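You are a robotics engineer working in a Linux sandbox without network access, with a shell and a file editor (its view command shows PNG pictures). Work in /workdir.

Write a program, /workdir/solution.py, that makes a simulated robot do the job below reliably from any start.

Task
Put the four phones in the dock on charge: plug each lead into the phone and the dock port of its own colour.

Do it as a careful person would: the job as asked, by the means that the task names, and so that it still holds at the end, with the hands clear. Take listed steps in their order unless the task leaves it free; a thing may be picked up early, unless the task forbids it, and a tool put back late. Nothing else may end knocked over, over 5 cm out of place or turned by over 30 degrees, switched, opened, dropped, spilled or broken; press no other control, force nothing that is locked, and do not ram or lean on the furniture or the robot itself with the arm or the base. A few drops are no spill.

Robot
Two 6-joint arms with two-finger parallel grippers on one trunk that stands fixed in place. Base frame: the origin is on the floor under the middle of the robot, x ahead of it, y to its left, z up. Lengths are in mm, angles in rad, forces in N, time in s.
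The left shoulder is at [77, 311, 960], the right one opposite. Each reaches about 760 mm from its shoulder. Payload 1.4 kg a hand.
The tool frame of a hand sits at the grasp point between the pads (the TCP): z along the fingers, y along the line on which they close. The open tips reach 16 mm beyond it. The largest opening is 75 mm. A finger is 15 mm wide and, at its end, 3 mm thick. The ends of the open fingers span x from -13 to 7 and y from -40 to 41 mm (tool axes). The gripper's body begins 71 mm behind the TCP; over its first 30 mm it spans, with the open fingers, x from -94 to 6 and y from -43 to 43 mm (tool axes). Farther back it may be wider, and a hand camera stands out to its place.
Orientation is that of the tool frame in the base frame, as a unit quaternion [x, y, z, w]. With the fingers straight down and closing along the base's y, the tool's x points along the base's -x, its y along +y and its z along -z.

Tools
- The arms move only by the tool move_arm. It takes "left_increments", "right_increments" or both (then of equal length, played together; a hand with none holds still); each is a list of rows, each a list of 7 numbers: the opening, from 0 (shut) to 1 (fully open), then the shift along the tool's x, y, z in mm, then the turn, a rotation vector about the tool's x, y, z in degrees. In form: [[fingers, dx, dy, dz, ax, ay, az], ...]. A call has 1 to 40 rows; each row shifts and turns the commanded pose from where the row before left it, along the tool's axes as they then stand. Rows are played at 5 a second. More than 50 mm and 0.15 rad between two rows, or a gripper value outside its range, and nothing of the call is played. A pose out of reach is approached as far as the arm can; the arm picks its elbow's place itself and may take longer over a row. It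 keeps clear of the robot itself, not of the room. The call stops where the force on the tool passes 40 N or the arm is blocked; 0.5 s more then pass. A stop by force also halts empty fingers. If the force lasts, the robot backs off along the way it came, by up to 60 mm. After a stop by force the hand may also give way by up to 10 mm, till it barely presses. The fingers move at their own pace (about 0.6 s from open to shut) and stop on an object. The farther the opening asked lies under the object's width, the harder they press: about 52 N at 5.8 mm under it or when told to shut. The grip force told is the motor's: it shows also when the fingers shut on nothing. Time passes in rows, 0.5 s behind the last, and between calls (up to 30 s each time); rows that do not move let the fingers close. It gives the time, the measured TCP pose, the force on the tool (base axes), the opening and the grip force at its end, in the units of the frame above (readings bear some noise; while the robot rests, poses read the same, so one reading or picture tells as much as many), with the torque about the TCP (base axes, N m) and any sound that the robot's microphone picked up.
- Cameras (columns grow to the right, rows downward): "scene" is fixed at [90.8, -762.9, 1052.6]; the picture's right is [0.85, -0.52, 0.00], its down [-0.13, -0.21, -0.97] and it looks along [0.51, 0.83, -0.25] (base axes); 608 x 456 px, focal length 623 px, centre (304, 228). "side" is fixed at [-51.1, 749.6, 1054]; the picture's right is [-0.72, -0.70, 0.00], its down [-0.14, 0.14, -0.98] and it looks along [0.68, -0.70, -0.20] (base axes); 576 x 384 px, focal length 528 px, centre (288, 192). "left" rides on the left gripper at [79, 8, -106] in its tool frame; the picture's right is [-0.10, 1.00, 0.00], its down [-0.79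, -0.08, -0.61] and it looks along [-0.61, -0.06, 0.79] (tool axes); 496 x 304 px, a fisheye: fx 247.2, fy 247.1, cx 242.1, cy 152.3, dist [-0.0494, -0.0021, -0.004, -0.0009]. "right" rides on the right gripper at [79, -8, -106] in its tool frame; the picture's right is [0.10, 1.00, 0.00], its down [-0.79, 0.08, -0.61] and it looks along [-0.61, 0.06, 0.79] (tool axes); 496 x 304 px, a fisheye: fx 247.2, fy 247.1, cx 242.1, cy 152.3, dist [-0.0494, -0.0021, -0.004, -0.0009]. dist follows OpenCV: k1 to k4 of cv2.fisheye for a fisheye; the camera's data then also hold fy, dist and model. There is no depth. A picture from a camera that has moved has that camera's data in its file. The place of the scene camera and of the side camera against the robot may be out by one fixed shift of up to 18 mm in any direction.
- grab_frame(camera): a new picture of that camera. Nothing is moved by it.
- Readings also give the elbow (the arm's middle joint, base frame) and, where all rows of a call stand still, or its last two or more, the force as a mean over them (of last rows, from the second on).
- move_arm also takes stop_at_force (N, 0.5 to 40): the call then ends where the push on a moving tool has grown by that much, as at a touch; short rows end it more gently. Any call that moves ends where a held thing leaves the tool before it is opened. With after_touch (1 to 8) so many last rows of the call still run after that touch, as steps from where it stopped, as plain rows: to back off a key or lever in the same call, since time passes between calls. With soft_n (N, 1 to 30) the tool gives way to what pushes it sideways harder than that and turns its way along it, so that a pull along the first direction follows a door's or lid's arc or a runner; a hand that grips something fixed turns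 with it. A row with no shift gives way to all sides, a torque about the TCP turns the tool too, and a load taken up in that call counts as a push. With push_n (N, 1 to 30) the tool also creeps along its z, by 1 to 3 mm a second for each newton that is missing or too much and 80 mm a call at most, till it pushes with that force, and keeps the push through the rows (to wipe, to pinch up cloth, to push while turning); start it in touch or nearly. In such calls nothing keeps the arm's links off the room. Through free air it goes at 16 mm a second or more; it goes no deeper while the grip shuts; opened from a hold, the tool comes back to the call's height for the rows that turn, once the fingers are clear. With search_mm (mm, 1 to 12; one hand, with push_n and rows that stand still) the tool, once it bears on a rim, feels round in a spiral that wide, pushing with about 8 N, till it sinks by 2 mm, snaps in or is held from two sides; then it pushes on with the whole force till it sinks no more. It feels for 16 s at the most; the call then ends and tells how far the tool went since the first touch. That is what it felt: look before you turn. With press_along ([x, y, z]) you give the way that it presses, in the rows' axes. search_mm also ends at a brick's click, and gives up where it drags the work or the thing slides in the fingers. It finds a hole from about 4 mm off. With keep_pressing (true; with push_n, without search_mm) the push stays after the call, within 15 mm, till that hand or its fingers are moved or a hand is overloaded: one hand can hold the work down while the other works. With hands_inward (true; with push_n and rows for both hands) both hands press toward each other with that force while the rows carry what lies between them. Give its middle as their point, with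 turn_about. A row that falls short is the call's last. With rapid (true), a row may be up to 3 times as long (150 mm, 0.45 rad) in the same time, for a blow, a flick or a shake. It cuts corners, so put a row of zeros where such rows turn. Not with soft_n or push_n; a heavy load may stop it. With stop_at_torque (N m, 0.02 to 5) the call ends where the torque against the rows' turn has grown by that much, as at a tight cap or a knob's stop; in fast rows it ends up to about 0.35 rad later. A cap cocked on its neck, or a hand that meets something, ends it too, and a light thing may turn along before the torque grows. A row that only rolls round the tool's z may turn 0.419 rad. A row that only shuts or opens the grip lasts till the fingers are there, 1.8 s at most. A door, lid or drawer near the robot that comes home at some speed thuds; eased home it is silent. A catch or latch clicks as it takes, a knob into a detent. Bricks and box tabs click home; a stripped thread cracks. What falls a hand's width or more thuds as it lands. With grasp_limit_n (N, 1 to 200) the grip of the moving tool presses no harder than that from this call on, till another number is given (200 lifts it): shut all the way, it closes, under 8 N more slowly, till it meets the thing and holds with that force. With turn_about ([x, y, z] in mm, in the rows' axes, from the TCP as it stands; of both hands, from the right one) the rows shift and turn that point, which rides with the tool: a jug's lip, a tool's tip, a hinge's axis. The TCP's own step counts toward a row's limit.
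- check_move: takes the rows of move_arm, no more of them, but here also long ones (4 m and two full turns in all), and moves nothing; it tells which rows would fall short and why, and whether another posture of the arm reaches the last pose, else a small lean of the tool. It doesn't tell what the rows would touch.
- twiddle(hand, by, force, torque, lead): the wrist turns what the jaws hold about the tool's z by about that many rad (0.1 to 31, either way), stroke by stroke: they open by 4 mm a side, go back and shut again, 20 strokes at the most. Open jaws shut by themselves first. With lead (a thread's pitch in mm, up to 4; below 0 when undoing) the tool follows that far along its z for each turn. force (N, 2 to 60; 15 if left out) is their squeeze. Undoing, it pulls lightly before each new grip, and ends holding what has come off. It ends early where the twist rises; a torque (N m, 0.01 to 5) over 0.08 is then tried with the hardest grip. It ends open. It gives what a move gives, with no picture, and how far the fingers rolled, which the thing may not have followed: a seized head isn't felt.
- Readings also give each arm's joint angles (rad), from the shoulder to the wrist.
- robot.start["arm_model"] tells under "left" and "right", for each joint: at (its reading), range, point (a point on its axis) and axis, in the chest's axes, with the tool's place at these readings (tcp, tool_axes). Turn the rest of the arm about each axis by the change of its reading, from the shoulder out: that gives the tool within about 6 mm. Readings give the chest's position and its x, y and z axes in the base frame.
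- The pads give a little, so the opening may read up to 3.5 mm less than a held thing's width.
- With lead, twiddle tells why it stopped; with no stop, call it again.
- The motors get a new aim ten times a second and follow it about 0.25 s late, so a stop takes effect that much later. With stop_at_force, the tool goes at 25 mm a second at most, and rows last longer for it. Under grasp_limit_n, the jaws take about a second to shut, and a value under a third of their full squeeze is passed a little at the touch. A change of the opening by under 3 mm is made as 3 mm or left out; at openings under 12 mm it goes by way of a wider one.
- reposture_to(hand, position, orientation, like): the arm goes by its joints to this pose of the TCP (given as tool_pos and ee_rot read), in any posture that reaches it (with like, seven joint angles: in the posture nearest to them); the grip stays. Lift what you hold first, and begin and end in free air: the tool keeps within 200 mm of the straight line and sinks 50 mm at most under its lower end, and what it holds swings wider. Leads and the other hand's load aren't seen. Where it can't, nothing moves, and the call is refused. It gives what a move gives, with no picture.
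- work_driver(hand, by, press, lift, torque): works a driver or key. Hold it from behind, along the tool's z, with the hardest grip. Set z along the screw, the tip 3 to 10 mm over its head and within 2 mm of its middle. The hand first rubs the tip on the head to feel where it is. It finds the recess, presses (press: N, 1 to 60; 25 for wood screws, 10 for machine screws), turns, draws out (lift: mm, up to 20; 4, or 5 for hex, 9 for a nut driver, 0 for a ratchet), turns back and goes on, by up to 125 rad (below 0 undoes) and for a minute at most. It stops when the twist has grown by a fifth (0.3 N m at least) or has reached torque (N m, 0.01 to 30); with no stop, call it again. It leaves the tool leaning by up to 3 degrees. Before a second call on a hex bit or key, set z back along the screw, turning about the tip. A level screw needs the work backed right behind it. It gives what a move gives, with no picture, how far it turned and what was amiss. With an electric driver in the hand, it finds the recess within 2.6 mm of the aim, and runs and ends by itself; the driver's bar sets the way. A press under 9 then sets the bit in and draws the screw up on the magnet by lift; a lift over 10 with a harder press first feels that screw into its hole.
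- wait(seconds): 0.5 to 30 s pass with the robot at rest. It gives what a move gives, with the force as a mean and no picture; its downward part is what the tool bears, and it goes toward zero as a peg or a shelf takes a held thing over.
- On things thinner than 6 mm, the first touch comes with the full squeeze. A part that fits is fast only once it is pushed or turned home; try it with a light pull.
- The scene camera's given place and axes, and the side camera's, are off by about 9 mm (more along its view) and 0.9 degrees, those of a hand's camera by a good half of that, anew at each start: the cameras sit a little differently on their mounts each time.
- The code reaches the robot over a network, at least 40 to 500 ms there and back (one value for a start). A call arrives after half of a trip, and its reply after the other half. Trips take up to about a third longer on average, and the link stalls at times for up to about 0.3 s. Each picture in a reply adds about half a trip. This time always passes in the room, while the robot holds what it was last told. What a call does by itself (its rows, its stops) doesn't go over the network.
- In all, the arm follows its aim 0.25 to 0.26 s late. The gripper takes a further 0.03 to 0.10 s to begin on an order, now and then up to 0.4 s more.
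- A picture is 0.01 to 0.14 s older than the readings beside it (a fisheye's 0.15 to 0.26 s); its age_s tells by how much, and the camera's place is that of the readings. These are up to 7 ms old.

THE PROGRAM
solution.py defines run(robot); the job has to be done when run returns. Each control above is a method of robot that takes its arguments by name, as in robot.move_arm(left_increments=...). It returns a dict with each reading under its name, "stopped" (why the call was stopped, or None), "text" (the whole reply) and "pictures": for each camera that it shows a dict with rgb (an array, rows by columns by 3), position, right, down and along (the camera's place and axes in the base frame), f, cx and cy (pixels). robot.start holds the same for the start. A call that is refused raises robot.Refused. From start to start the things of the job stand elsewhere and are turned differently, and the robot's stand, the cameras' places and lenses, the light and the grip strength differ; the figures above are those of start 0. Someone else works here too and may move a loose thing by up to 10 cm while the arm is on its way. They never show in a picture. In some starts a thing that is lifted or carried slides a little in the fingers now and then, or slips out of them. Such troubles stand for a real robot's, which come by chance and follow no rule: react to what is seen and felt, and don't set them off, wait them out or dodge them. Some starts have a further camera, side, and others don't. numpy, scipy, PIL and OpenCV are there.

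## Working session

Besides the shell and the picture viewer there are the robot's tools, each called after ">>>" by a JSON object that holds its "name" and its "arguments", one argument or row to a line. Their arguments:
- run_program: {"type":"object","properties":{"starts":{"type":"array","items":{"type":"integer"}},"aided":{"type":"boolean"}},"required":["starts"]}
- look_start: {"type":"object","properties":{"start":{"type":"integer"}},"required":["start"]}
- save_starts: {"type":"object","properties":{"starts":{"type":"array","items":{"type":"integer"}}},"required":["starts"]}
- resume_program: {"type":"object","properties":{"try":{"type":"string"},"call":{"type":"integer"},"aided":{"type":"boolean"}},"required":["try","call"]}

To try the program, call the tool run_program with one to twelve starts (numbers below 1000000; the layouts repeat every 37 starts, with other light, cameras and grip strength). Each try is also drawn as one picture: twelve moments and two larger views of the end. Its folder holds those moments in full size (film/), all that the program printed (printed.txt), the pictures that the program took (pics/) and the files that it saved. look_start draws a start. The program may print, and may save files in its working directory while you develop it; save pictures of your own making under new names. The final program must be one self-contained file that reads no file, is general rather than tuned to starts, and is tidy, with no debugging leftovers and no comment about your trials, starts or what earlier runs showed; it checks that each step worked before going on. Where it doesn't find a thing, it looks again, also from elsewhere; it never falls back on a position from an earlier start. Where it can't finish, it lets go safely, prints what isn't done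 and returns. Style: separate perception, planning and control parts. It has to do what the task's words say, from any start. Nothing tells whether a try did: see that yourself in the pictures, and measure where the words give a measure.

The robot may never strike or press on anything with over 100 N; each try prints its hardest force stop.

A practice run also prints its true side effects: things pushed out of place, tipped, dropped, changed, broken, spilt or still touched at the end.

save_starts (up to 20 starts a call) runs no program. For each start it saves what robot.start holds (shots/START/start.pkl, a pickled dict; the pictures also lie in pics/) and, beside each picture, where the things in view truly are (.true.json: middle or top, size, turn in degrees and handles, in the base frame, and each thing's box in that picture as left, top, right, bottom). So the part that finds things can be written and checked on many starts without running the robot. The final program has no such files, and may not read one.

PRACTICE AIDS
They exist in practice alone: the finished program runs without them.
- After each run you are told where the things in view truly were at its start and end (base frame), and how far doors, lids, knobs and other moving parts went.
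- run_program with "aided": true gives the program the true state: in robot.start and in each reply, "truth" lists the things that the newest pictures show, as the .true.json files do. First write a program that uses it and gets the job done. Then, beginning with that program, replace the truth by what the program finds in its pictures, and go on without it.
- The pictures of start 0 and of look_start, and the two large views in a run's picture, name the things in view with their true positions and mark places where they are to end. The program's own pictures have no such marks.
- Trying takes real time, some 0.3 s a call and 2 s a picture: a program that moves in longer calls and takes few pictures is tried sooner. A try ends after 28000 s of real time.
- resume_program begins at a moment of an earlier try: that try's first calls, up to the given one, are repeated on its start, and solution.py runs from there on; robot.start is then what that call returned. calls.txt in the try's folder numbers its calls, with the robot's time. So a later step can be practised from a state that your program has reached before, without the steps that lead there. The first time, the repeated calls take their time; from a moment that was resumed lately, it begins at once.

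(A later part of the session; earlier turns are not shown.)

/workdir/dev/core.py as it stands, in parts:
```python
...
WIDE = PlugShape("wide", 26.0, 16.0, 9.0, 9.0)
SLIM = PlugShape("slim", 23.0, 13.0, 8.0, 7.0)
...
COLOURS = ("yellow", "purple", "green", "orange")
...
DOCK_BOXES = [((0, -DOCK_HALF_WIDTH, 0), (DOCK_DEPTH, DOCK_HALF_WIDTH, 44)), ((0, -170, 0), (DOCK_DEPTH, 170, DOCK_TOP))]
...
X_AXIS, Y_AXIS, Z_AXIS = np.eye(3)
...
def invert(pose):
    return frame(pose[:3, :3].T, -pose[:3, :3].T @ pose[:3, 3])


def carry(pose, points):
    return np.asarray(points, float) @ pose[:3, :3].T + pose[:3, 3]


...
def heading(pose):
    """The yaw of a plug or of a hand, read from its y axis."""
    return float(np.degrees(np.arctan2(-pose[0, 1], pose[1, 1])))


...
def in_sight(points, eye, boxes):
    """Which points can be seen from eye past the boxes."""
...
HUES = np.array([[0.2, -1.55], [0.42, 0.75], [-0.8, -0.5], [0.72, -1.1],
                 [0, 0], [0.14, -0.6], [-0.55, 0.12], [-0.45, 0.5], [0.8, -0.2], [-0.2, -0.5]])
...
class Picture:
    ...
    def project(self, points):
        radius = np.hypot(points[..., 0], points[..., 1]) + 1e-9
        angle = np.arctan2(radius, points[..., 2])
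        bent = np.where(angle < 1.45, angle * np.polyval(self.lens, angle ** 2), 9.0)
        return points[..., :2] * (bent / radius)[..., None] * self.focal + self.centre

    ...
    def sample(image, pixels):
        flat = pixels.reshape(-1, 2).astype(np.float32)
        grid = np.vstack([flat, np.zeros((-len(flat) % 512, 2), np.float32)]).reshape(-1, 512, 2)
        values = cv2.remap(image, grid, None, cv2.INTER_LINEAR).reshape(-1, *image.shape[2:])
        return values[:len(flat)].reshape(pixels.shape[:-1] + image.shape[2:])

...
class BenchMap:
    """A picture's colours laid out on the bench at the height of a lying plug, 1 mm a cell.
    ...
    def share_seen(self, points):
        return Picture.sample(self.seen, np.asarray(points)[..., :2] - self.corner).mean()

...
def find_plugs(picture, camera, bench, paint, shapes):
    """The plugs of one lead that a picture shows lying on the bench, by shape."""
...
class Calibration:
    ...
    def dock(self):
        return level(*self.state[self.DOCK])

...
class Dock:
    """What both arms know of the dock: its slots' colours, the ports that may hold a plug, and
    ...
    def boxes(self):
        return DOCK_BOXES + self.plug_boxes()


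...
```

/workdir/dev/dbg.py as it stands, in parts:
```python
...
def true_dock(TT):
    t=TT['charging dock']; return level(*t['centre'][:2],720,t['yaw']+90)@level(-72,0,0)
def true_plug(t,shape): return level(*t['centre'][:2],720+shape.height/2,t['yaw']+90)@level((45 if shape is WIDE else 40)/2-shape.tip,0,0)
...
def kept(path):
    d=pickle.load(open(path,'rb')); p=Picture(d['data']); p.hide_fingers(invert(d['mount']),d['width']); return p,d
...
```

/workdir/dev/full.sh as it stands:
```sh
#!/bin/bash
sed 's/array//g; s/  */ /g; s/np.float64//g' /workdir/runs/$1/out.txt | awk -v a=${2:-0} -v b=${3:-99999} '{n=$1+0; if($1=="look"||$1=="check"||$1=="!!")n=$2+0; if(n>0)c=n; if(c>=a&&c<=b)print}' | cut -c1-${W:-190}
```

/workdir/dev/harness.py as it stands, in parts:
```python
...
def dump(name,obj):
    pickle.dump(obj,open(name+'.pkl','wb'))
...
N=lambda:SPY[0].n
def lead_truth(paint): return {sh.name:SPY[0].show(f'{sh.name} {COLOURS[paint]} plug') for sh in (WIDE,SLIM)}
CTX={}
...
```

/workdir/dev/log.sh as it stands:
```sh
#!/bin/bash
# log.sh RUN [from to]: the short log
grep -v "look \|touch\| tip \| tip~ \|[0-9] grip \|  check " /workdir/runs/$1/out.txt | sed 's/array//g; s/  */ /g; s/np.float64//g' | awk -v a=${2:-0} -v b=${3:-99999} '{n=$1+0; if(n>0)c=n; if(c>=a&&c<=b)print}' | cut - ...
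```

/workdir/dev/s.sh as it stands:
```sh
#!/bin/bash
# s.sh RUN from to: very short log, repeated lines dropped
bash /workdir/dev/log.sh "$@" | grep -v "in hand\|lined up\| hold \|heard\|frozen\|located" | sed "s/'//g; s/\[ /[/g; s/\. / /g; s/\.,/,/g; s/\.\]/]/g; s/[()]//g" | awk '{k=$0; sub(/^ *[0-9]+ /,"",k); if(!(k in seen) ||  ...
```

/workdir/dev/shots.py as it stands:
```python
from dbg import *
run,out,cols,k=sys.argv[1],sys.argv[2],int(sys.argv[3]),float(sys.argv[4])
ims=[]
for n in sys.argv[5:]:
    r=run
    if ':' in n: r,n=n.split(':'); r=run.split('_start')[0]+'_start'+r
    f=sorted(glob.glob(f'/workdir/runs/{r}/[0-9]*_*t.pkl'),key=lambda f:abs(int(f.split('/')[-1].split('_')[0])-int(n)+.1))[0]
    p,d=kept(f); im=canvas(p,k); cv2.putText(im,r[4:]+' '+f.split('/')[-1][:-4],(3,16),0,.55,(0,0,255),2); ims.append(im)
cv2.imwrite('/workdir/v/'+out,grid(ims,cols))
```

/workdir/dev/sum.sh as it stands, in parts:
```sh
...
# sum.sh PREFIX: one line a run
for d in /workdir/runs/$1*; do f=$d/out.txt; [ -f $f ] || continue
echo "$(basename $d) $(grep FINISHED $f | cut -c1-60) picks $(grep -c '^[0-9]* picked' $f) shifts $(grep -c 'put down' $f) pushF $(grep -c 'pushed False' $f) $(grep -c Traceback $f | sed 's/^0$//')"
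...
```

View /workdir/v/a1.png

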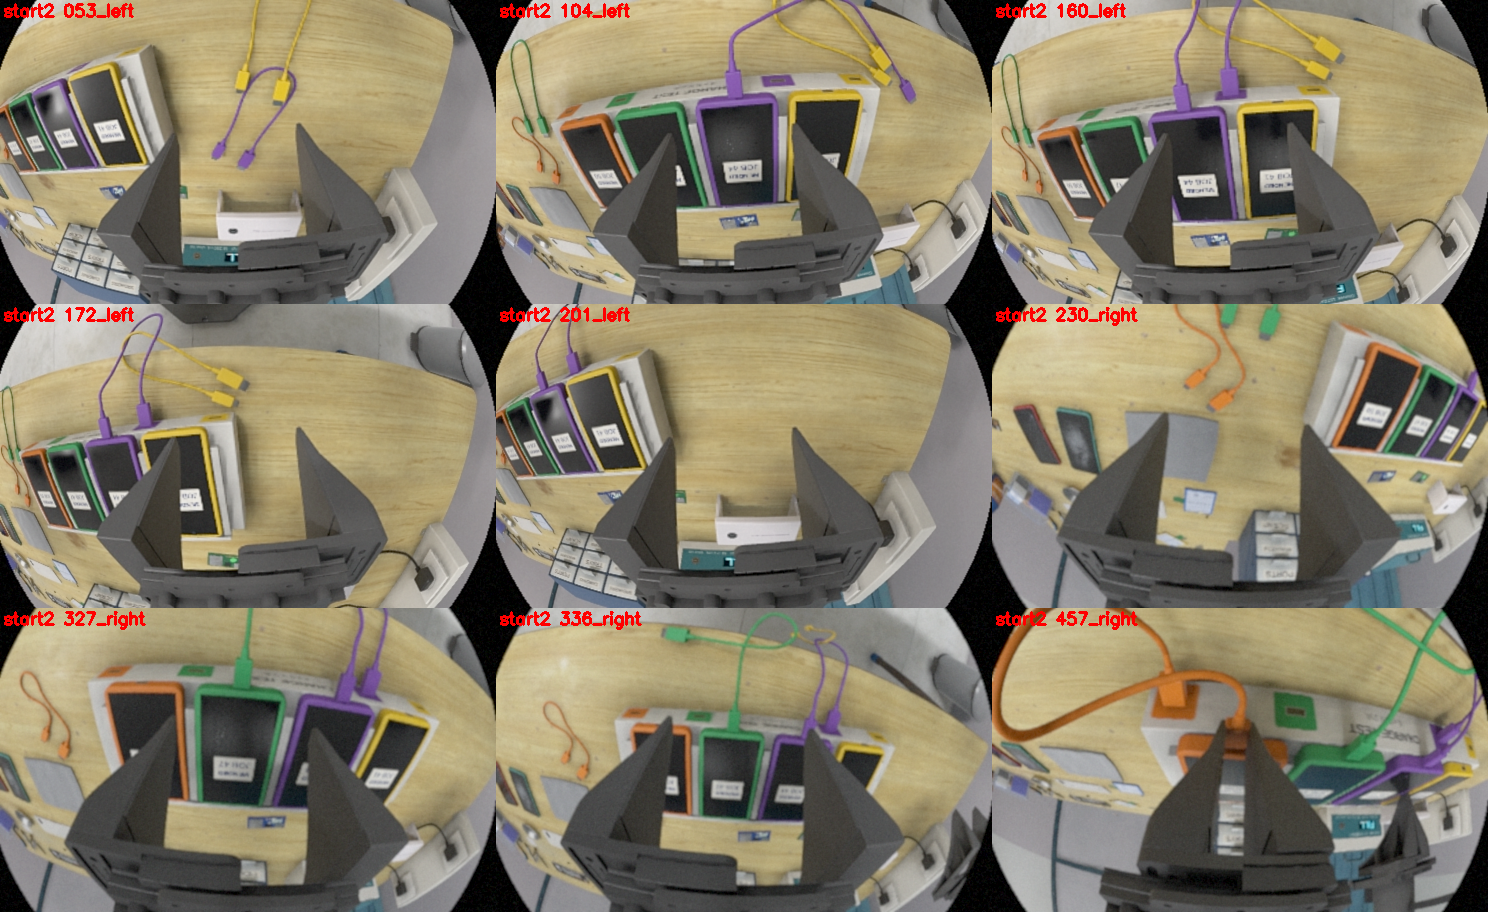

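```bash
cd /workdir/dev; for r in 8 11 25; do echo "##### $r"; W=150 bash s.sh 031_start$r 280 700 | grep -v "pushed True\|plan .* fussy None" | head -44; done
```

```text
##### 8
328 seated wide yellow 0.3 [1.0, 0.42, 0.33] {wide: [-13, 164, 22], 0, 91, slim: [-13, 125, 51], -1, 91}
== connect 2 t 295
 333 plugs green [wide, [234, -195, 4, 24], 0.98, slim, [254, -233, 4, 23], 0.84]
 336 plugs green [wide, [233, -197, 2, 25], 0.87, slim, [249, -235, 3, 23], 0.62]
346 picked wide w 14.6 [0.6 -1 0 ] 1.0, 1.0
 347 carry [[233, -199, 22], [203, -250, 22], [-53, -250, 22], [-53, -123, 22], [-23, -123, 22], [-23, -123, 22]]
389 seated wide green 0.0 [1.0, 0.42, 0.33] {wide: [-14, -82, 22], 0, 90, slim: [87, -293, 9], -43, 86}
 392 plugs green []
 395 plugs green [slim, [101, -302, 4, -42], 0.74]
 398 plan pull slim fussy [52 -258 0 -37 -18 0] 16.0 [2 -258 0 -37 -18 0]
409 pinched 1.3
420 put down [1.6 -257.9 0 -36.5 -18 0 ]
 425 plugs green [slim, [51, -297, 4, -42], 0.99]
 428 plugs green [slim, [51, -296, 2, -42], 0.86]
445 picked slim w 11.8 [-0.7 -1.1 0.2] 0.82, 0.82
 446 carry [[51, -291, 42], [51, -291, 42], [-51, -250, 42], [-51, -41, 42], [-21, -41, 42], [-21, -41, 33]]
486 seated slim green -0.4 [1.0, 0.45, 0.36] {wide: [-14, -82, 22], 0, 90, slim: [-14, -42, 51], 0, 90}
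== connect 3 t 476
 489 plugs orange [wide, [96, -292, 4, -63], 0.93, slim, [103, -321, 4, -41], 0.98]
 492 plan shift wide fussy [86 -272 0 -63 -18 0] 25.0 [83 -294 0 -55 -18 0]
 494 plugs orange []
 499 plugs orange [wide, [96, -292, 4, -61], 0.89, slim, [101, -321, 3, -44], 0.94]
 502 plan shift wide fussy [85 -273 0 -61 -18 -0] 25.0 [83 -294 0 -55 -18 0]
 509 plugs orange [wide, [95, -291, 4, -64], 0.98, slim, [102, -320, 3, -43], 0.97]
 512 plan shift wide fussy [85 -271 0 -64 -18 -0] 25.0 [82 -293 0 -55 -18 0]
 522 plugs orange [wide, [94, -291, 4, -62], 0.83]
 525 plan shift wide fussy [84 -272 0 -62 -18 0] 25.0 [81 -293 0 -55 -18 0]
 541 plugs orange [wide, [95, -289, 4, -64], 0.75, slim, [103, -320, 4, -42], 0.99]
 544 plan shift wide fussy [85 -269 0 -64 -18 0] 25.0 [83 -291 0 -55 -18 0]
 549 plugs orange [wide, [92, -291, 3, -63], 0.68, slim, [100, -322, 1, -43], 0.78]
566 picked slim w 11.8 [-0 -1 0.1] 0.97, 0.97
 567 carry [[96, -321, 22], [96, -321, 22], [-51, -250, 22], [-51, -123, 22], [-21, -123, 22], [-21, -123, 33]]
605 seated slim orange -0.5 [0.95, 0.45, 0.36] {wide: [-52, -165, 4], -71, 90, slim: [-14, -123, 51], 0, 90}
 608 plugs orange [wide, [-47, -177, 4, -72], 0.98]
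 611 plan shift wide fussy [-51 -166 0 -72 -6 -0] 25.0 [-54 -197 0 -55 -6 -0]
 613 plugs orange []
621 picked wide w 15.0 [1.8 -1.1 0.2] 0.94, 0.94
629 put down [-53.9 -197.1 0 -55 -6 -0 ]
 634 plugs orange [wide, [-48, -206, 5, -74], 1.0]
 642 plugs orange [wide, [-48, -205, 4, -76], 0.96]
 650 plugs orange [wide, [-47, -207, 4, -71], 0.85]
681 seated slim yellow -0.4 [0.89, 0.56, 0.39] {wide: [-13, 164, 22], 0, 91, slim: [-13, 124, 50], 0, 92}
684 seated wide yellow -0.1 [1.0, 0.5, 0.65] {wide: [-13, 164, 22], 0, 91, slim: [-13, 124, 50], 0, 92}
687 seated slim purple -0.3 [1.0, 0.45, 0.36] {wide: [-12, 82, 22], 0, 90, slim: [-13, 42, 51], 0, 91}
##### 11
290 seated wide yellow -0.6 [0.9, 0.35, 0.2] {wide: [-14, 165, 22], 0, 90, slim: [-14, 124, 51], 0, 91}
== connect 2 t 278
 295 plugs green [wide, [3, -224, 4, 23], 0.97, slim, [6, -254, 4, 34], 0.98]
 298 plugs green [wide, [4, -223, 3, 22], 0.89, slim, [8, -253, 2, 33], 0.73]
306 picked wide w 14.8 [-0.2 -1.1 0.3] 0.77, 0.77
 307 carry [[3, -223, 22], [3, -250, 22], [-53, -250, 22], [-53, -123, 22], [-23, -123, 22], [-23, -123, 22]]
347 seated wide green -0.1 [1.0, 0.5, 0.4] {wide: [-13, -82, 22], 0, 89, slim: [28, -251, 5], -19, 86}
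 350 plugs green [slim, [37, -256, 4, -25], 0.81]
 353 plugs green [slim, [42, -257, 1, -20], 0.89]
363 picked slim w 11.7 [-1.5 -1 0.1] 0.76, 0.76
 364 carry [[40, -255, 42], [40, -255, 42], [-51, -250, 42], [-51, -41, 42], [-21, -41, 42], [-21, -41, 33]]
401 seated slim green -0.5 [1.0, 0.56, 0.44] {wide: [-13, -82, 22], 0, 90, slim: [-13, -43, 51], 1, 90}
== connect 3 t 419
 404 plugs orange []
 413 plugs orange [wide, [-42, -233, 4, -66], 0.98]
 416 plugs orange [wide, [-42, -232, 4, -68], 0.96]
 419 plugs orange [slim, [-41, -228, 4, -59], 0.74]
 431 plugs orange [wide, [-40, -234, 3, -67], 0.93, slim, [-79, -248, 3, -67], 0.85]
 434 plugs orange [slim, [-79, -248, 2, -67], 0.8]
444 seated slim yellow -0.5 [0.94, 0.56, 0.44] {wide: [-14, 165, 22], 0, 90, slim: [-14, 124, 51], 0, 91}
447 seated wide yellow 0.0 [0.85, 0.35, 0.2] {wide: [-14, 165, 22], 0, 90, slim: [-14, 124, 51], 0, 91}
450 seated slim purple -0.0 [1.0, 0.56, 0.44] {wide: [-13, 82, 22], 0, 90, slim: [-13, 41, 51], 0, 91}
453 seated wide purple 0.4 [1.0, 0.42, 0.33] {wide: [-13, 82, 22], 0, 90, slim: [-13, 41, 51], 0, 91}
458 seated slim green -0.6 [1.0, 0.56, 0.44] {wide: [-13, -82, 22], 0, 90, slim: [-13, -43, 51], 1, 90}
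461 seated wide green 0.5 [1.0, 0.5, 0.35] {wide: [-13, -82, 22], 0, 90, slim: [-13, -43, 51], 1, 90}
== connect 3 t 461
 473 plugs orange [wide, [-42, -233, 4, -66], 0.92]
 476 plugs orange [wide, [-42, -232, 5, -67], 0.99]
 479 plugs orange [slim, [-41, -228, 4, -59], 0.71]
 491 plugs orange [slim, [-80, -247, 3, -67], 0.96]
501 seated slim yellow -0.2 [1.0, 0.56, 0.44] {wide: [-14, 165, 22], 0, 90, slim: [-14, 124, 51], 0, 91}
504 seated wide yellow -0.5 [1.0, 0.5, 0.4] {wide: [-14, 165, 22], 0, 90, slim: [-14, 124, 51], 0, 91}
507 seated slim purple -0.1 [1.0, 0.56, 0.5] {wide: [-13, 82, 22], 0, 90, slim: [-13, 41, 51], 0, 91}
510 seated wide purple 0.9 [1.0, 0.55, 0.4] {wide: [-13, 82, 22], 0, 90, slim: [-13, 41, 51], 0, 91}
515 seated slim green -0.3 [1.0, 0.61, 0.44] {wide: [-13, -82, 22], 0, 90, slim: [-13, -43, 51], 1, 90}
518 seated wide green 0.1 [1.0, 0.5, 0.4] {wide: [-13, -82, 22], 0, 90, slim: [-13, -43, 51], 1, 90}
== connect 3 t 504
 530 plugs orange [wide, [-42, -233, 4, -66], 0.98]
 533 plugs orange [wide, [-42, -232, 4, -67], 0.98]
 536 plugs orange [slim, [-41, -228, 4, -59], 0.8]
 548 plugs orange [slim, [-79, -248, 3, -67], 0.85]
558 seated slim yellow -0.7 [1.0, 0.56, 0.44] {wide: [-14, 165, 22], 0, 90, slim: [-14, 124, 51], 0, 91}
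561 seated wide yellow -0.0 [1.0, 0.5, 0.4] {wide: [-14, 165, 22], 0, 90, slim: [-14, 124, 51], 0, 91}
564 seated slim purple -0.0 [1.0, 0.56, 0.44] {wide: [-13, 82, 22], 0, 90, slim: [-13, 41, 51], 0, 91}
##### 25
289 seated wide yellow -0.4 [1.0, 0.45, 0.35] {wide: [-13, 164, 22], 0, 90, slim: [-13, 122, 51], 0, 90}
== connect 2 t 281
 294 plugs green [wide, [42, -235, 4, -2], 0.96, slim, [40, -276, 4, -0], 0.95]
 297 plugs green [wide, [44, -234, 3, -2], 0.91, slim, [41, -276, 3, -3], 0.72]
305 picked wide w 14.9 [-0.1 -0.8 -0.4] 0.77, 0.77
 306 carry [[44, -231, 22], [44, -250, 22], [-53, -250, 22], [-53, -123, 22], [-23, -123, 22], [-23, -123, 22]]
340 seated wide green 0.3 [1.0, 1.0, 0.44] {wide: [-13, -83, 22], 0, 90, slim: [-48, -243, 4], -51, 90}
 343 plugs green [slim, [-40, -253, 4, -50], 0.99]
 343 plan grip slim None
== connect 3 t 345
 346 plugs orange []
 355 plugs orange [wide, [-37, -324, 4, -1], 0.8, slim, [-39, -363, 4, -8], 0.78]
 358 plugs orange [slim, [-35, -362, 2, -5], 0.65, wide, [-34, -321, 3, 3], 0.95]
367 picked wide w 14.8 [0.9 -0.9 -0.2] 0.86, 0.86
 368 carry [[-36, -320, 22], [-23, -205, 22], [-23, -205, 22]]
419 seated wide orange 0.3 [0.84, 0.84, 0.32] {wide: [-13, -165, 22], 0, 90, slim: [-55, -338, 4], -57, 90}
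 422 plugs orange [slim, [-48, -349, 4, -55], 0.96]
 425 plugs orange [slim, [-46, -350, 3, -56], 0.91]
435 picked slim w 11.8 [1.7 -1.1 0.1] 0.85, 0.85
 436 carry [[-48, -352, 42], [-21, -123, 42], [-21, -123, 33]]
482 seated slim orange -0.1 [1.0, 1.0, 0.69] {wide: [-13, -165, 22], 0, 90, slim: [-13, -124, 51], 0, 91}
487 seated slim yellow -0.1 [0.67, 0.67, 0.28] {wide: [-13, 164, 22], 0, 90, slim: [-13, 122, 51], 0, 91}
492 seated wide yellow -1.0 [0.95, 0.5, 0.4] {wide: [-13, 164, 22], 0, 90, slim: [-13, 122, 51], 0, 91}
497 seated slim purple 0.1 [1.0, 1.0, 0.44] {wide: [-13, 82, 22], 0, 91, slim: [-13, 40, 51], 0, 91}
502 seated wide purple 0.2 [1.0, 0.5, 0.4] {wide: [-13, 82, 22], 0, 91, slim: [-13, 40, 51], 0, 91}
507 seated wide green 0.4 [1.0, 1.0, 0.42] {wide: [-13, -83, 22], 0, 90, slim: [-48, -243, 4], -51, 90}
510 seated slim orange -0.1 [1.0, 1.0, 0.5] {wide: [-13, -165, 22], 0, 90, slim: [-13, -124, 51], 0, 91}
513 seated wide orange 0.2 [0.95, 0.95, 0.42] {wide: [-13, -165, 22], 0, 90, slim: [-13, -124, 51], 0, 91}
== connect 2 t 520
 516 plugs green [slim, [-40, -253, 4, -50], 1.0]
 516 plan grip slim None
521 seated slim yellow 0.3 [0.61, 0.61, 0.22] {wide: [-13, 164, 22], 0, 90, slim: [-13, 122, 51], 0, 91}
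526 seated wide yellow -0.5 [1.0, 0.55, 0.45] {wide: [-13, 164, 22], 0, 90, slim: [-13, 122, 51], 0, 91}
531 seated slim purple 0.1 [1.0, 1.0, 0.56] {wide: [-13, 82, 22], 0, 91, slim: [-13, 40, 51], 0, 91}
536 seated wide purple 0.3 [1.0, 0.5, 0.4] {wide: [-13, 82, 22], 0, 91, slim: [-13, 40, 51], 0, 91}
541 seated wide green 0.1 [0.89, 0.89, 0.37] {wide: [-13, -83, 22], 0, 90, slim: [-48, -243, 4], -51, 90}
544 seated slim orange -0.1 [1.0, 1.0, 0.56] {wide: [-13, -165, 22], 0, 90, slim: [-13, -124, 51], 0, 91}
547 seated wide orange 0.3 [1.0, 0.95, 0.58] {wide: [-13, -165, 22], 0, 90, slim: [-13, -124, 51], 0, 91}
== connect 2 t 540
 550 plugs green [slim, [-40, -253, 4, -52], 0.98]
555 seated slim yellow 0.1 [0.67, 0.67, 0.28] {wide: [-13, 164, 22], 0, 90, slim: [-13, 122, 51], 0, 91}
560 seated wide yellow -0.2 [1.0, 0.5, 0.5] {wide: [-13, 164, 22], 0, 90, slim: [-13, 122, 51], 0, 91}
565 seated slim purple 0.1 [1.0, 1.0, 0.44] {wide: [-13, 82, 22], 0, 91, slim: [-13, 40, 51], 0, 91}
570 seated wide purple 0.2 [1.0, 0.5, 0.4] {wide: [-13, 82, 22], 0, 91, slim: [-13, 40, 51], 0, 91}
```

```bash
cd /workdir/dev; W=150 bash full.sh 031_start11 428 441; W=150 bash full.sh 031_start8 489 504;  W=150 bash full.sh 031_start8 629 660; cat x1.py; python3 shots.py 031_start8 a1.png 3 1.0 489 494 613 637 11:419 11:434
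```

```text
 428 plugs orange []
 429 grip [ -51. -212. 0. -59. -30. 0.] 27.0
 431 plugs orange [('wide', ([ -40., -234., 3., -67.]), 0.93), ('slim', ([ -79., -248., 3., -67.]), 0.85)]
 432 grip [ -49. -214. 0. -67. -30. 0.] 30.0
 434 plugs orange [('slim', ([ -79., -248., 2., -67.]), 0.8)]
 435 grip [ -87. -231. 0. -67. -30. 0.] 27.0
 437 plugs orange []
 489 plugs orange [('wide', ([ 96., -292., 4., -63.]), 0.93), ('slim', ([ 103., -321., 4., -41.]), 0.98)]
 489 plan grip wide fussy None
 492 plan shift wide fussy [ 86. -272. 0. -63. -18. 0.] 25.0 [ 83. -294. 0. -55. -18. 0.]
 look 494 right [ 87. -271. 30. -64. -17. 1.] [0. 0. 0. 0. 0. 0.] None
 494 plugs orange []
 499 plugs orange [('wide', ([ 96., -292., 4., -61.]), 0.89), ('slim', ([ 101., -321., 3., -44.]), 0.94)]
 499 plan grip wide fussy None
 502 plan shift wide fussy [ 85. -273. 0. -61. -18. -0.] 25.0 [ 83. -294. 0. -55. -18. 0.]
 look 504 right [ 86. -272. 28. -61. -18. -0.] [0. 0. 0. 0. 0. 0.] None
 504 plugs orange []
629 put down [ -53.9 -197.1 0. -55. -6. -0. ]
 634 plugs orange [('wide', ([ -48., -206., 5., -74.]), 1.0)]
 635 grip [ -54. -185. 0. -74. -26. 0.] 30.0
 637 plugs orange []
 642 plugs orange [('wide', ([ -48., -205., 4., -76.]), 0.96)]
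 643 grip [ -54. -183. 0. -76. -23. 0.] 30.0
 645 plugs orange []
 650 plugs orange [('wide', ([ -47., -207., 4., -71.]), 0.85)]
 651 grip [ -54. -186. 0. -71. -30. 0.] 30.0
 653 plugs orange []
 658 plugs orange []
# x1.py RUN slot calls...: lying plugs found in kept pictures
from dbg import *
from harness import pose6,hand6
run,slot=sys.argv[1],int(sys.argv[2]); lo,hi=map(int,sys.argv[3:5])
for f in sorted(glob.glob(f'/workdir/runs/{run}/[0-9]*t.pkl')):
    n=int(f.split('/')[-1].split('_')[0])
    if not lo<=n<=hi: continue
    p,d=kept(f); cam=d['hand']@d['mount']; dock=Dock(); dock.occupied={(s,WIDE if h=='wide' else SLIM) for s,h in d['occupied']}
    b=BenchMap(p,cam,dock.boxes(),cam[:3,3]+100*X_AXIS,220); paint=d['paints'][slot]
    print(n,hand6(d['hand']).round(0),[(c.round(0),y) for c,y in b.plug_candidates(paint,4)],{s.name:(pose6(l.pose)[:4].round(0),round(l.quality,2)) for s,l in find_plugs(p,cam,b,paint,(WIDE,SLIM)).items()})
```

View /workdir/v/a1.png

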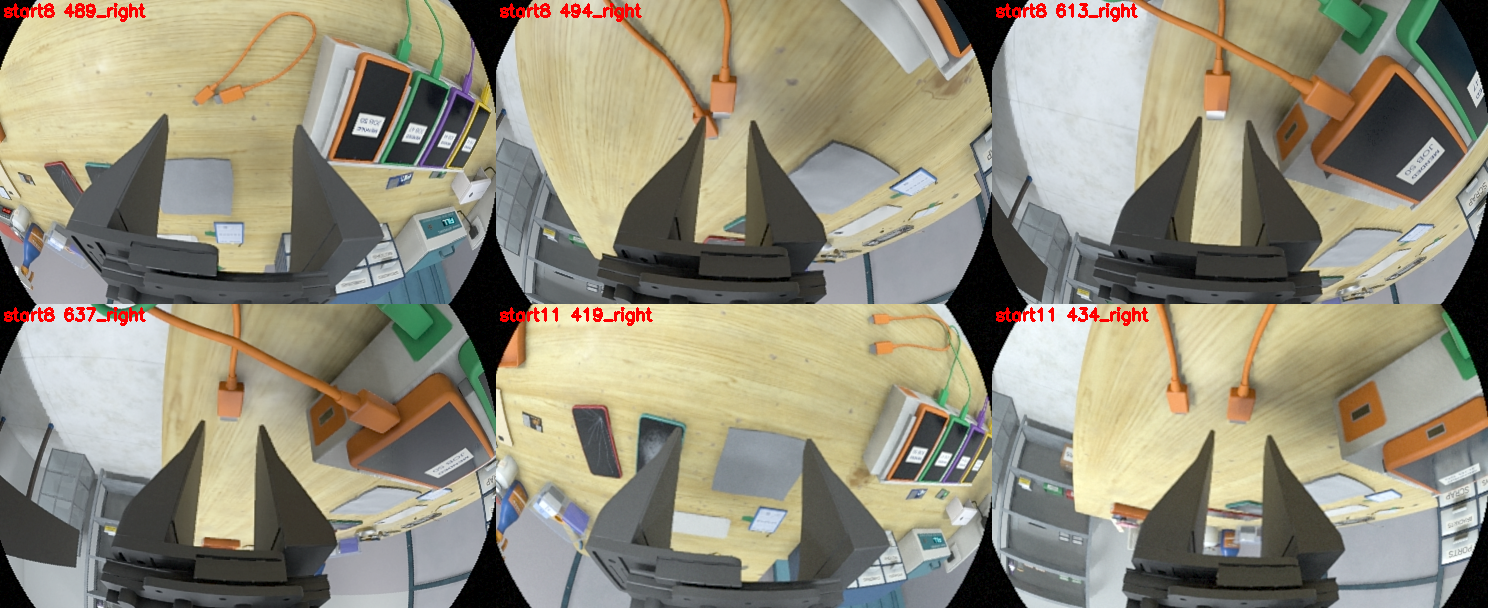

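```bash
cd /workdir/dev; cat > hues.py <<'E'
from dbg import *
from multiprocessing import Pool
def one(f):
    p,d=kept(f); T=d['truth']; out=[]
    ph=[T.get(n) for n in ('charging dock',)]
    if ph[0] is None: return out
    D=true_dock(T); cam=d['hand']@d['mount']
    for ci,c in enumerate(COLOURS):
        for sh in (WIDE,SLIM):
            t=T.get(f'{sh.name} {c} plug')
            if not t or t['centre'][2]>725.5 or t.get('tilt',90)<85: continue
            P=invert(D)@true_plug(t,sh); q=carry(P,[[-sh.length/2,0,sh.height/2]])
            dist=np.linalg.norm(q[0]-cam[:3,3])
            if dist>330 or not in_sight(q,cam[:3,3],DOCK_BOXES)[0]: continue
            px=p.project(carry(invert(cam),q))
            if p.sample(p.visible,px)[0]<.99: continue
            # most plug-like spot nearby: farthest in hue from the surroundings
            g=np.array([[x-sh.length/2,y,sh.height/2] for x in (-4,0,4) for y in (-3,0,3)]); ring=np.array([[x-sh.length/2,y,-4] for x in (-10,0,10,40) for y in (-22,22)])
            h=p.sample(p.hue,p.project(carry(invert(cam)@P,g))); b=np.median(p.sample(p.hue,p.project(carry(invert(cam)@P,ring))),axis=0)
            if h.std(axis=0).max()>.07: continue
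            rgb=p.sample(p.rgb,px)[0]
            out.append((f,ci,dist,*np.median(h,axis=0),*b,*rgb,p.sample(p.likeness,px)[0,ci]))
    return out
if __name__=='__main__':
    fs=[f for r in sys.argv[1:] for f in sorted(glob.glob(f'/workdir/runs/{r}*/[0-9]*t.pkl'))]
    with Pool(6) as P: R=sum(P.map(one,fs,20),[])
    pickle.dump(R,open('hues.pkl','wb')); print(len(fs),len(R))
E
nproc; python3 hues.py 025 027 031; python3 - <<'E'
from dbg import *
R=pickle.load(open('hues.pkl','rb')); A=np.array([r[1:] for r in R])
im=np.full((900,900,3),255,np.uint8); f=lambda a,b:(int(450+a*300),int(330-b*250))
for v in np.arange(-2,1.6,.5):
    cv2.line(im,f(v,-3),f(v,2),(225,)*3); cv2.line(im,f(-2,v),f(2,v),(225,)*3); cv2.putText(im,'%.1f'%v,f(v,1.25),0,.4,0); cv2.putText(im,'%.1f'%v,f(-1.48,v),0,.4,0)
for a in A: cv2.circle(im,f(a[4],a[5]),1,(120,120,120),-1)
for a in A: cv2.circle(im,f(a[2],a[3]),2,[(0,190,190),(200,0,150),(0,160,0),(0,90,255)][int(a[0])],-1)
for h in HUES: cv2.drawMarker(im,f(*h),(0,0,0),0,14,2)
cv2.imwrite('/workdir/v/a1.png',im)
E
```

```text
2
3513 2626
```

View /workdir/v/a1.png

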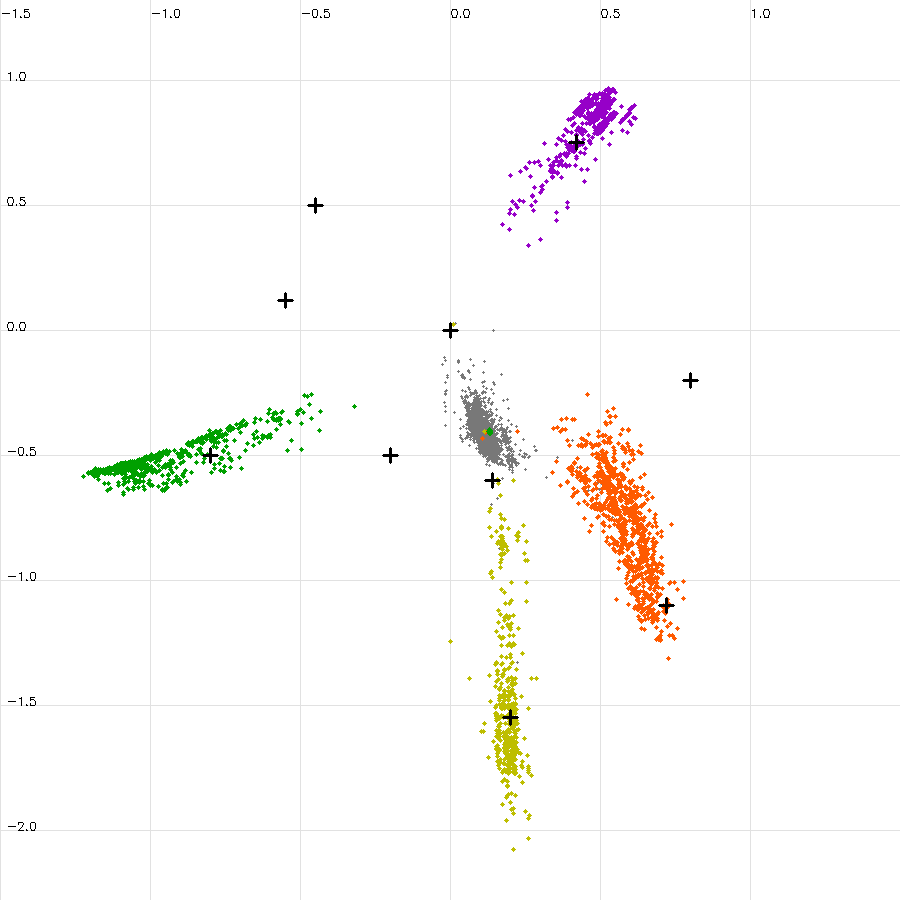

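```bash
cd /workdir/dev; for r in 4 36 23; do echo "##### $r"; W=140 bash s.sh 031_start$r | grep "connect\|picked\|put down\|pinched\|TROUB\|seated\|carry" | awk '/seated/{k=$3$4; if(s[k]++)next}1' | sed 's/\[1.0, [0-9., ]*\]//' | tail -n +8 | head -42; done
```

```text
##### 4
 141 carry [[-56, 259, 22], [-23, 123, 22], [-23, 123, 22]]
191 seated wide purple 0.6  {wide: [-14, 82, 22], 0, 91, slim: [-13, 41, 51], 0, 90}
== connect 0 t 174
207 picked slim w 12.2 [0.1 -1.2 0.5] 0.64, 0.64
215 put down [13.3 229.3 2.2 5.1 -17.8 -9.5]
231 picked slim w 11.8 [-0.1 -1.1 0.3] 0.74, 0.74
 232 carry [[34, 228, 22], [34, 250, 22], [-51, 250, 22], [-51, 123, 22], [-21, 123, 22], [-21, 123, 33]]
267 seated slim yellow -0.4 [0.89, 0.5, 0.39] {wide: [-49, 278, 4], 51, 90, slim: [-13, 123, 51], 0, 90}
281 picked wide w 15.0 [-1.3 -1.1 0.3] 0.83, 0.83
 282 carry [[-39, 287, 22], [-23, 205, 22], [-23, 205, 22]]
330 seated wide yellow 0.1  {wide: [-14, 164, 22], 0, 90, slim: [-13, 123, 51], 0, 91}
== connect 2 t 325
346 picked wide w 15.0 [1.4 -1 -0.1] 0.94, 0.97
 361 carry [[140, -218, 22], [140, -250, 22], [-14, -250, 22], [-14, -123, 22], [-14, -123, 22], [-14, -123
407 seated wide green -0.0  {wide: [-13, -82, 22], 0, 90, slim: [25, -244, 4], -32, 90}
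422 picked slim w 11.8 [-0.8 -1.2 0.5] 0.91, 0.91
 425 carry [[36, -251, 42], [36, -251, 42], [-21, -250, 42], [-21, -41, 42], [-21, -41, 42], [-21, -41, 33]
468 seated slim green -0.4  {wide: [-13, -82, 22], 0, 90, slim: [-13, -42, 51], 0, 90}
== connect 3 t 477
484 picked wide w 14.7 [1 -1 0.1] 0.97, 0.97
646 TROUBLE in plan_carry there is no way to the port
656 put down [64.9 -317 0 21.3 -30.4 -0.5]
679 picked wide w 14.7 [1.1 -0.9 -0.3] 0.97, 0.97
 733 carry [[87, -309, 72], [87, -309, 72], [-14, -250, 72], [-14, -205, 72], [-14, -205, 72], [-14, -205,
776 seated wide orange -0.5  {wide: [-12, -164, 22], 0, 89, slim: [9, -314, 4], -29, 90}
790 TROUBLE in close_on the right arm was held up
813 picked slim w 11.8 [1.1 -1 0.1] 0.85, 0.85
 816 carry [[2, -293, 42], [2, -293, 42], [-21, -250, 42], [-21, -123, 42], [-21, -123, 42], [-21, -123, 3
853 seated slim orange -0.4  {wide: [-13, -164, 22], 0, 90, slim: [-13, -124, 51], 0, 91}
##### 36
== connect 0 t 157
201 picked slim w 11.6 [-0.2 -1.2 0.6] 1.0, 1.0
 202 carry [[76, 305, 22], [76, 305, 22], [-51, 250, 22], [-51, 123, 22], [-21, 123, 22], [-21, 123, 33]]
242 seated slim yellow -0.6 [0.95, 0.36, 0.32] {wide: [-21, 288, 4], 44, 90, slim: [-13, 123, 51], 0, 90}
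256 picked wide w 14.8 [1 -0.9 -0.2] 0.91, 0.91
 257 carry [[-11, 296, 22], [-23, 205, 22], [-23, 205, 22]]
303 seated wide yellow 0.7 [0.83, 0.5, 0.29] {wide: [-13, 166, 23], 0, 86, slim: [-13, 123, 51], 0, 90}
== connect 2 t 277
321 picked wide w 14.8 [-0.2 -1.1 0.4] 0.83, 0.83
 322 carry [[231, -231, 22], [201, -250, 22], [-53, -250, 22], [-53, -123, 22], [-23, -123, 22], [-23, -123
378 seated wide green -0.3 [0.92, 0.46, 0.33] {wide: [-13, -83, 22], 0, 90, slim: [48, -255, 4], -29, 90}
405 picked slim w 11.6 [-1 -1 0.1] 0.55, 0.74
 406 carry [[53, -261, 42], [53, -261, 42], [-51, -250, 42], [-51, -41, 42], [-21, -41, 42], [-21, -41, 33]
466 seated slim green 0.4 [0.86, 0.86, 0.23] {wide: [-14, -82, 22], 0, 90, slim: [-14, -42, 50], 1, 94}
== connect 3 t 480
541 picked slim w 11.9 [0 -1.1 0.3] 0.91, 0.94
 542 carry [[-44, -182, 22], [-21, -123, 22], [-21, -123, 33]]
585 seated slim orange 0.0  {wide: [-36, -156, 4], -49, 90, slim: [-13, -123, 51], 0, 90}
602 picked wide w 15.7 [1 -1 0.2] 0.89, 0.89
612 put down [-65 -171.8 4.5 -50.7 -5.7 17.1]
631 picked wide w 14.8 [1.9 -1.2 0.5] 0.97, 0.97
640 put down [-67 -174.2 -0 -55 -6 -0 ]
663 picked wide w 14.8 [0.4 -1.1 0.3] 0.83, 0.83
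672 put down [-68.6 -185.3 -0 -55 -18 -0 ]
705 picked wide w 15.1 [0.6 -1 0 ] 0.83, 0.94
715 put down [-59.1 -199.5 -0 -55 -18 0 ]
742 picked wide w 14.8 [1.3 -1 0 ] 0.8, 0.83
 743 carry [[-47, -217, 22], [-23, -205, 22], [-23, -205, 22]]
789 seated wide orange -0.3  {wide: [-14, -164, 22], 0, 90, slim: [-13, -123, 51], 0, 91}
##### 23
== connect 0 t 153
202 picked slim w 11.9 [-0.5 -1.1 0.3] 0.76, 0.76
 203 carry [[47, 284, 22], [47, 284, 22], [-51, 250, 22], [-51, 123, 22], [-21, 123, 22], [-21, 123, 33]]
242 seated slim yellow -1.9  {wide: [-22, 280, 4], 43, 90, slim: [-12, 123, 51], 0, 90}
257 picked wide w 14.9 [-0.4 -1.1 0.2] 0.89, 0.89
 258 carry [[-14, 289, 22], [-23, 205, 22], [-23, 205, 22]]
313 seated wide yellow -0.3  {wide: [-14, 164, 22], 0, 91, slim: [-14, 123, 51], 0, 90}
== connect 2 t 299
329 pinched 0.3
337 put down [111 -244.8 0 9.8 -30 -0 ]
355 picked wide w 15.4 [-1.3 -1 -0.1] 0.89, 0.89
362 put down [145.8 -226.6 2.4 32.7 -29.6 10.4]
378 picked wide w 14.9 [-0.3 -1.1 0.4] 0.97, 0.97
 379 carry [[171, -195, 22], [171, -250, 22], [-53, -250, 22], [-53, -123, 22], [-23, -123, 22], [-23, -123
418 seated wide green 0.2  {wide: [-13, -83, 22], 0, 90, slim: [18, -259, 4], -37, 90}
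432 picked slim w 11.9 [0.7 -0.9 -0.2] 0.91, 0.91
 433 carry [[27, -267, 42], [27, -267, 42], [-51, -250, 42], [-51, -41, 42], [-21, -41, 42], [-21, -41, 33]
472 seated slim green -0.5  {wide: [-13, -83, 22], 0, 90, slim: [-13, -43, 51], 0, 90}
== connect 3 t 480
504 TROUBLE in pinch_cord the cord is not where it was
554 TROUBLE in pick_up the plug is not between the fingers
629 picked slim w 14.9 [-5 -1.1 0.3] 0.61, 0.64
638 put down [79.3 -378 -0 -26.9 -18 0 ]
683 TROUBLE in close_on the grip closed to 14.9 mm on the slim plug
732 picked wide w 14.9 [-13.9 -1.1 0.7] 0.23, 1.0
 733 carry [[88, -363, 22], [88, -363, 22], [-53, -250, 22], [-53, -205, 22], [-23, -205, 22], [-23, -205,
742 TROUBLE in examine_plug the plug has tipped in the fingers
750 put down [-54.6 -247.4 0 -55 -30.7 -0.1]
793 picked wide w 15.1 [0.9 -1.1 0.1] 1.0, 1.0
801 put down [-63.5 -267.5 -0 -33.6 -18 -0 ]
829 picked wide w 14.9 [0.2 -1.1 0.4] 0.91, 0.91
 830 carry [[-44, -277, 22], [-23, -205, 22], [-23, -205, 22]]
868 seated wide orange 0.3  {wide: [-12, -165, 22], 0, 89, slim: [-41, -311, 4], -39, 90}
894 picked slim w 11.9 [-0.6 -1 0.1] 0.94, 1.0
 895 carry [[-37, -320, 42], [-21, -123, 42], [-21, -123, 33]]
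951 seated slim orange -0.2  {wide: [-12, -165, 22], 0, 90, slim: [-12, -124, 51], 0, 90}
```

```bash
cd /workdir/dev; cat > mkset.py <<'E'
# collect the pictures in which a lead was looked for
from dbg import *
import re,os
S=[]
for r in sys.argv[1:]:
  for d in sorted(glob.glob(f'/workdir/runs/{r}*')):
    if not os.path.exists(d+'/out.txt'): continue
    last={}
    for l in open(d+'/out.txt'):
        m=re.match(r'\s*(\d+) plugs (\w+)',l)
        if not m: continue
        f=glob.glob(d+'/%03d_*t.pkl'%int(m[1]))
        if not f: continue
        k=pickle.load(open(f[0],'rb')); T=k['truth']
        if 'charging dock' not in T: continue
        key=(m[2],tuple((k['hand'][:3,3]/8).round()),tuple(np.round(np.array(T.get(f'wide {m[2]} plug',{'centre':[0]})['centre'])/8)),tuple(np.round(np.array(T.get(f'slim {m[2]} plug',{'centre':[0]})['centre'])/8)))
        if key in last: continue
        last[key]=1; S.append((f[0],COLOURS.index(m[2])))
pickle.dump(S,open('set.pkl','wb')); print(len(S))
E
python3 mkset.py 025 027 031
cat > ev.py <<'E'
# ev.py: the lying-plug finder over the set
from dbg import *
from multiprocessing import Pool
from harness import pose6
def one(a):
    f,paint=a; p,d=kept(f); T=d['truth']; cam=d['hand']@d['mount']; dock=Dock(); dock.occupied={(s,WIDE if h=='wide' else SLIM) for s,h in d['occupied']}
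    slot=list(d['paints']).index(paint); shapes=[s for s in (WIDE,SLIM) if (slot,s) not in dock.occupied]
    near=d['hand'][2,3]<60
    b=BenchMap(p,cam,dock.boxes(),*((carry(d['hand'],[-10,0,0]),110) if near else (cam[:3,3]+100*X_AXIS,220)))
    got=find_plugs(p,cam,b,paint,shapes); D=true_dock(T); tp={}
    for sh in shapes:
        t=T.get(f'{sh.name} {COLOURS[paint]} plug')
        if t and t['centre'][2]<728: tp[sh]=invert(D)@true_plug(t,sh)
    out=[]
    mid=lambda P,sh:carry(P,[-sh.length/2,0,0])[:2]
    for sh,P in tp.items():
        vis=b.share_seen(carry(P,[[x,y,0] for x in (-sh.length-8,-10,5) for y in (-6,6)]))>.95
        g=got.get(sh); ok=g is not None and np.linalg.norm(mid(g.pose,sh)-mid(P,sh))<16 and abs(heading(invert(P)@g.pose))<25
        dist=np.linalg.norm(P[:3,3]-cam[:3,3])
        if ok: out.append(('ok',f,paint,sh.name,dist,g.quality))
        elif vis: out.append(('miss',f,paint,sh.name,dist,0))
    for sh,g in got.items():
        if any(o[0]=='ok' and o[3]==sh.name for o in out): continue
        dist=np.linalg.norm(g.pose[:3,3]-cam[:3,3]); kind='false'
        for s2,P in tp.items():
            if np.linalg.norm(mid(g.pose,sh)-mid(P,s2))<16: kind='shape' if abs(heading(invert(P)@g.pose))<25 else 'turned'
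        out.append((kind,f,paint,sh.name,dist,g.quality))
    return out
if __name__=='__main__':
    S=pickle.load(open('set.pkl','rb')); t=time.time()
    with Pool(2) as P: R=sum(P.map(one,S,10),[])
    pickle.dump(R,open('ev.pkl','wb'))
    for lo,hi in ((0,200),(200,300),(300,999)):
        print(lo,hi,{k:[sum(r[0]==k and r[2]==c and lo<=r[4]<hi for r in R) for c in range(4)] for k in ('ok','miss','shape','turned','false')})
    print('q ok',np.percentile([r[5] for r in R if r[0]=='ok'],[2,10,50]),'bad',np.sort([r[5] for r in R if r[0] in('shape','turned','false')]),round(time.time()-t))
E
python3 ev.py
```

```text
956
0 200 {'ok': [np.int64(75), np.int64(88), np.int64(103), np.int64(103)], 'miss': [np.int64(0), np.int64(2), np.int64(2), np.int64(20)], 'shape': [np.int64(0), np.int64(0), np.int64(0), np.int64(1)], 'turned': [0, np.int64(0), np.int64(1), np.int64(1)], 'false': [0, 0, np.int64(2), 0]}
200 300 {'ok': [np.int64(51), np.int64(43), np.int64(81), np.int64(80)], 'miss': [np.int64(3), np.int64(5), np.int64(4), np.int64(45)], 'shape': [np.int64(1), np.int64(4), np.int64(1), np.int64(0)], 'turned': [0, np.int64(2), np.int64(4), np.int64(2)], 'false': [0, 0, np.int64(2), 0]}
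300 999 {'ok': [np.int64(28), np.int64(55), np.int64(99), np.int64(65)], 'miss': [np.int64(8), np.int64(9), np.int64(16), np.int64(50)], 'shape': [np.int64(0), np.int64(3), np.int64(1), np.int64(5)], 'turned': [0, np.int64(0), np.int64(13), np.int64(3)], 'false': [0, 0, np.int64(2), 0]}
q ok [0.6 0.7 0.9] bad [0.5 0.5 0.5 0.5 0.5 0.5 0.5 0.5 0.5 0.5 0.6 0.6 0.6 0.6 0.6 0.6 0.6 0.7 0.7 0.7 0.7 0.7 0.7 0.7 0.7 0.8 0.8 0.8 0.8 0.8 0.8 0.8 0.8 0.8 0.8 0.8 0.8 0.9 0.9 0.9 0.9 0.9 0.9 0.9 0.9 1.  1.  1. ] 197
```

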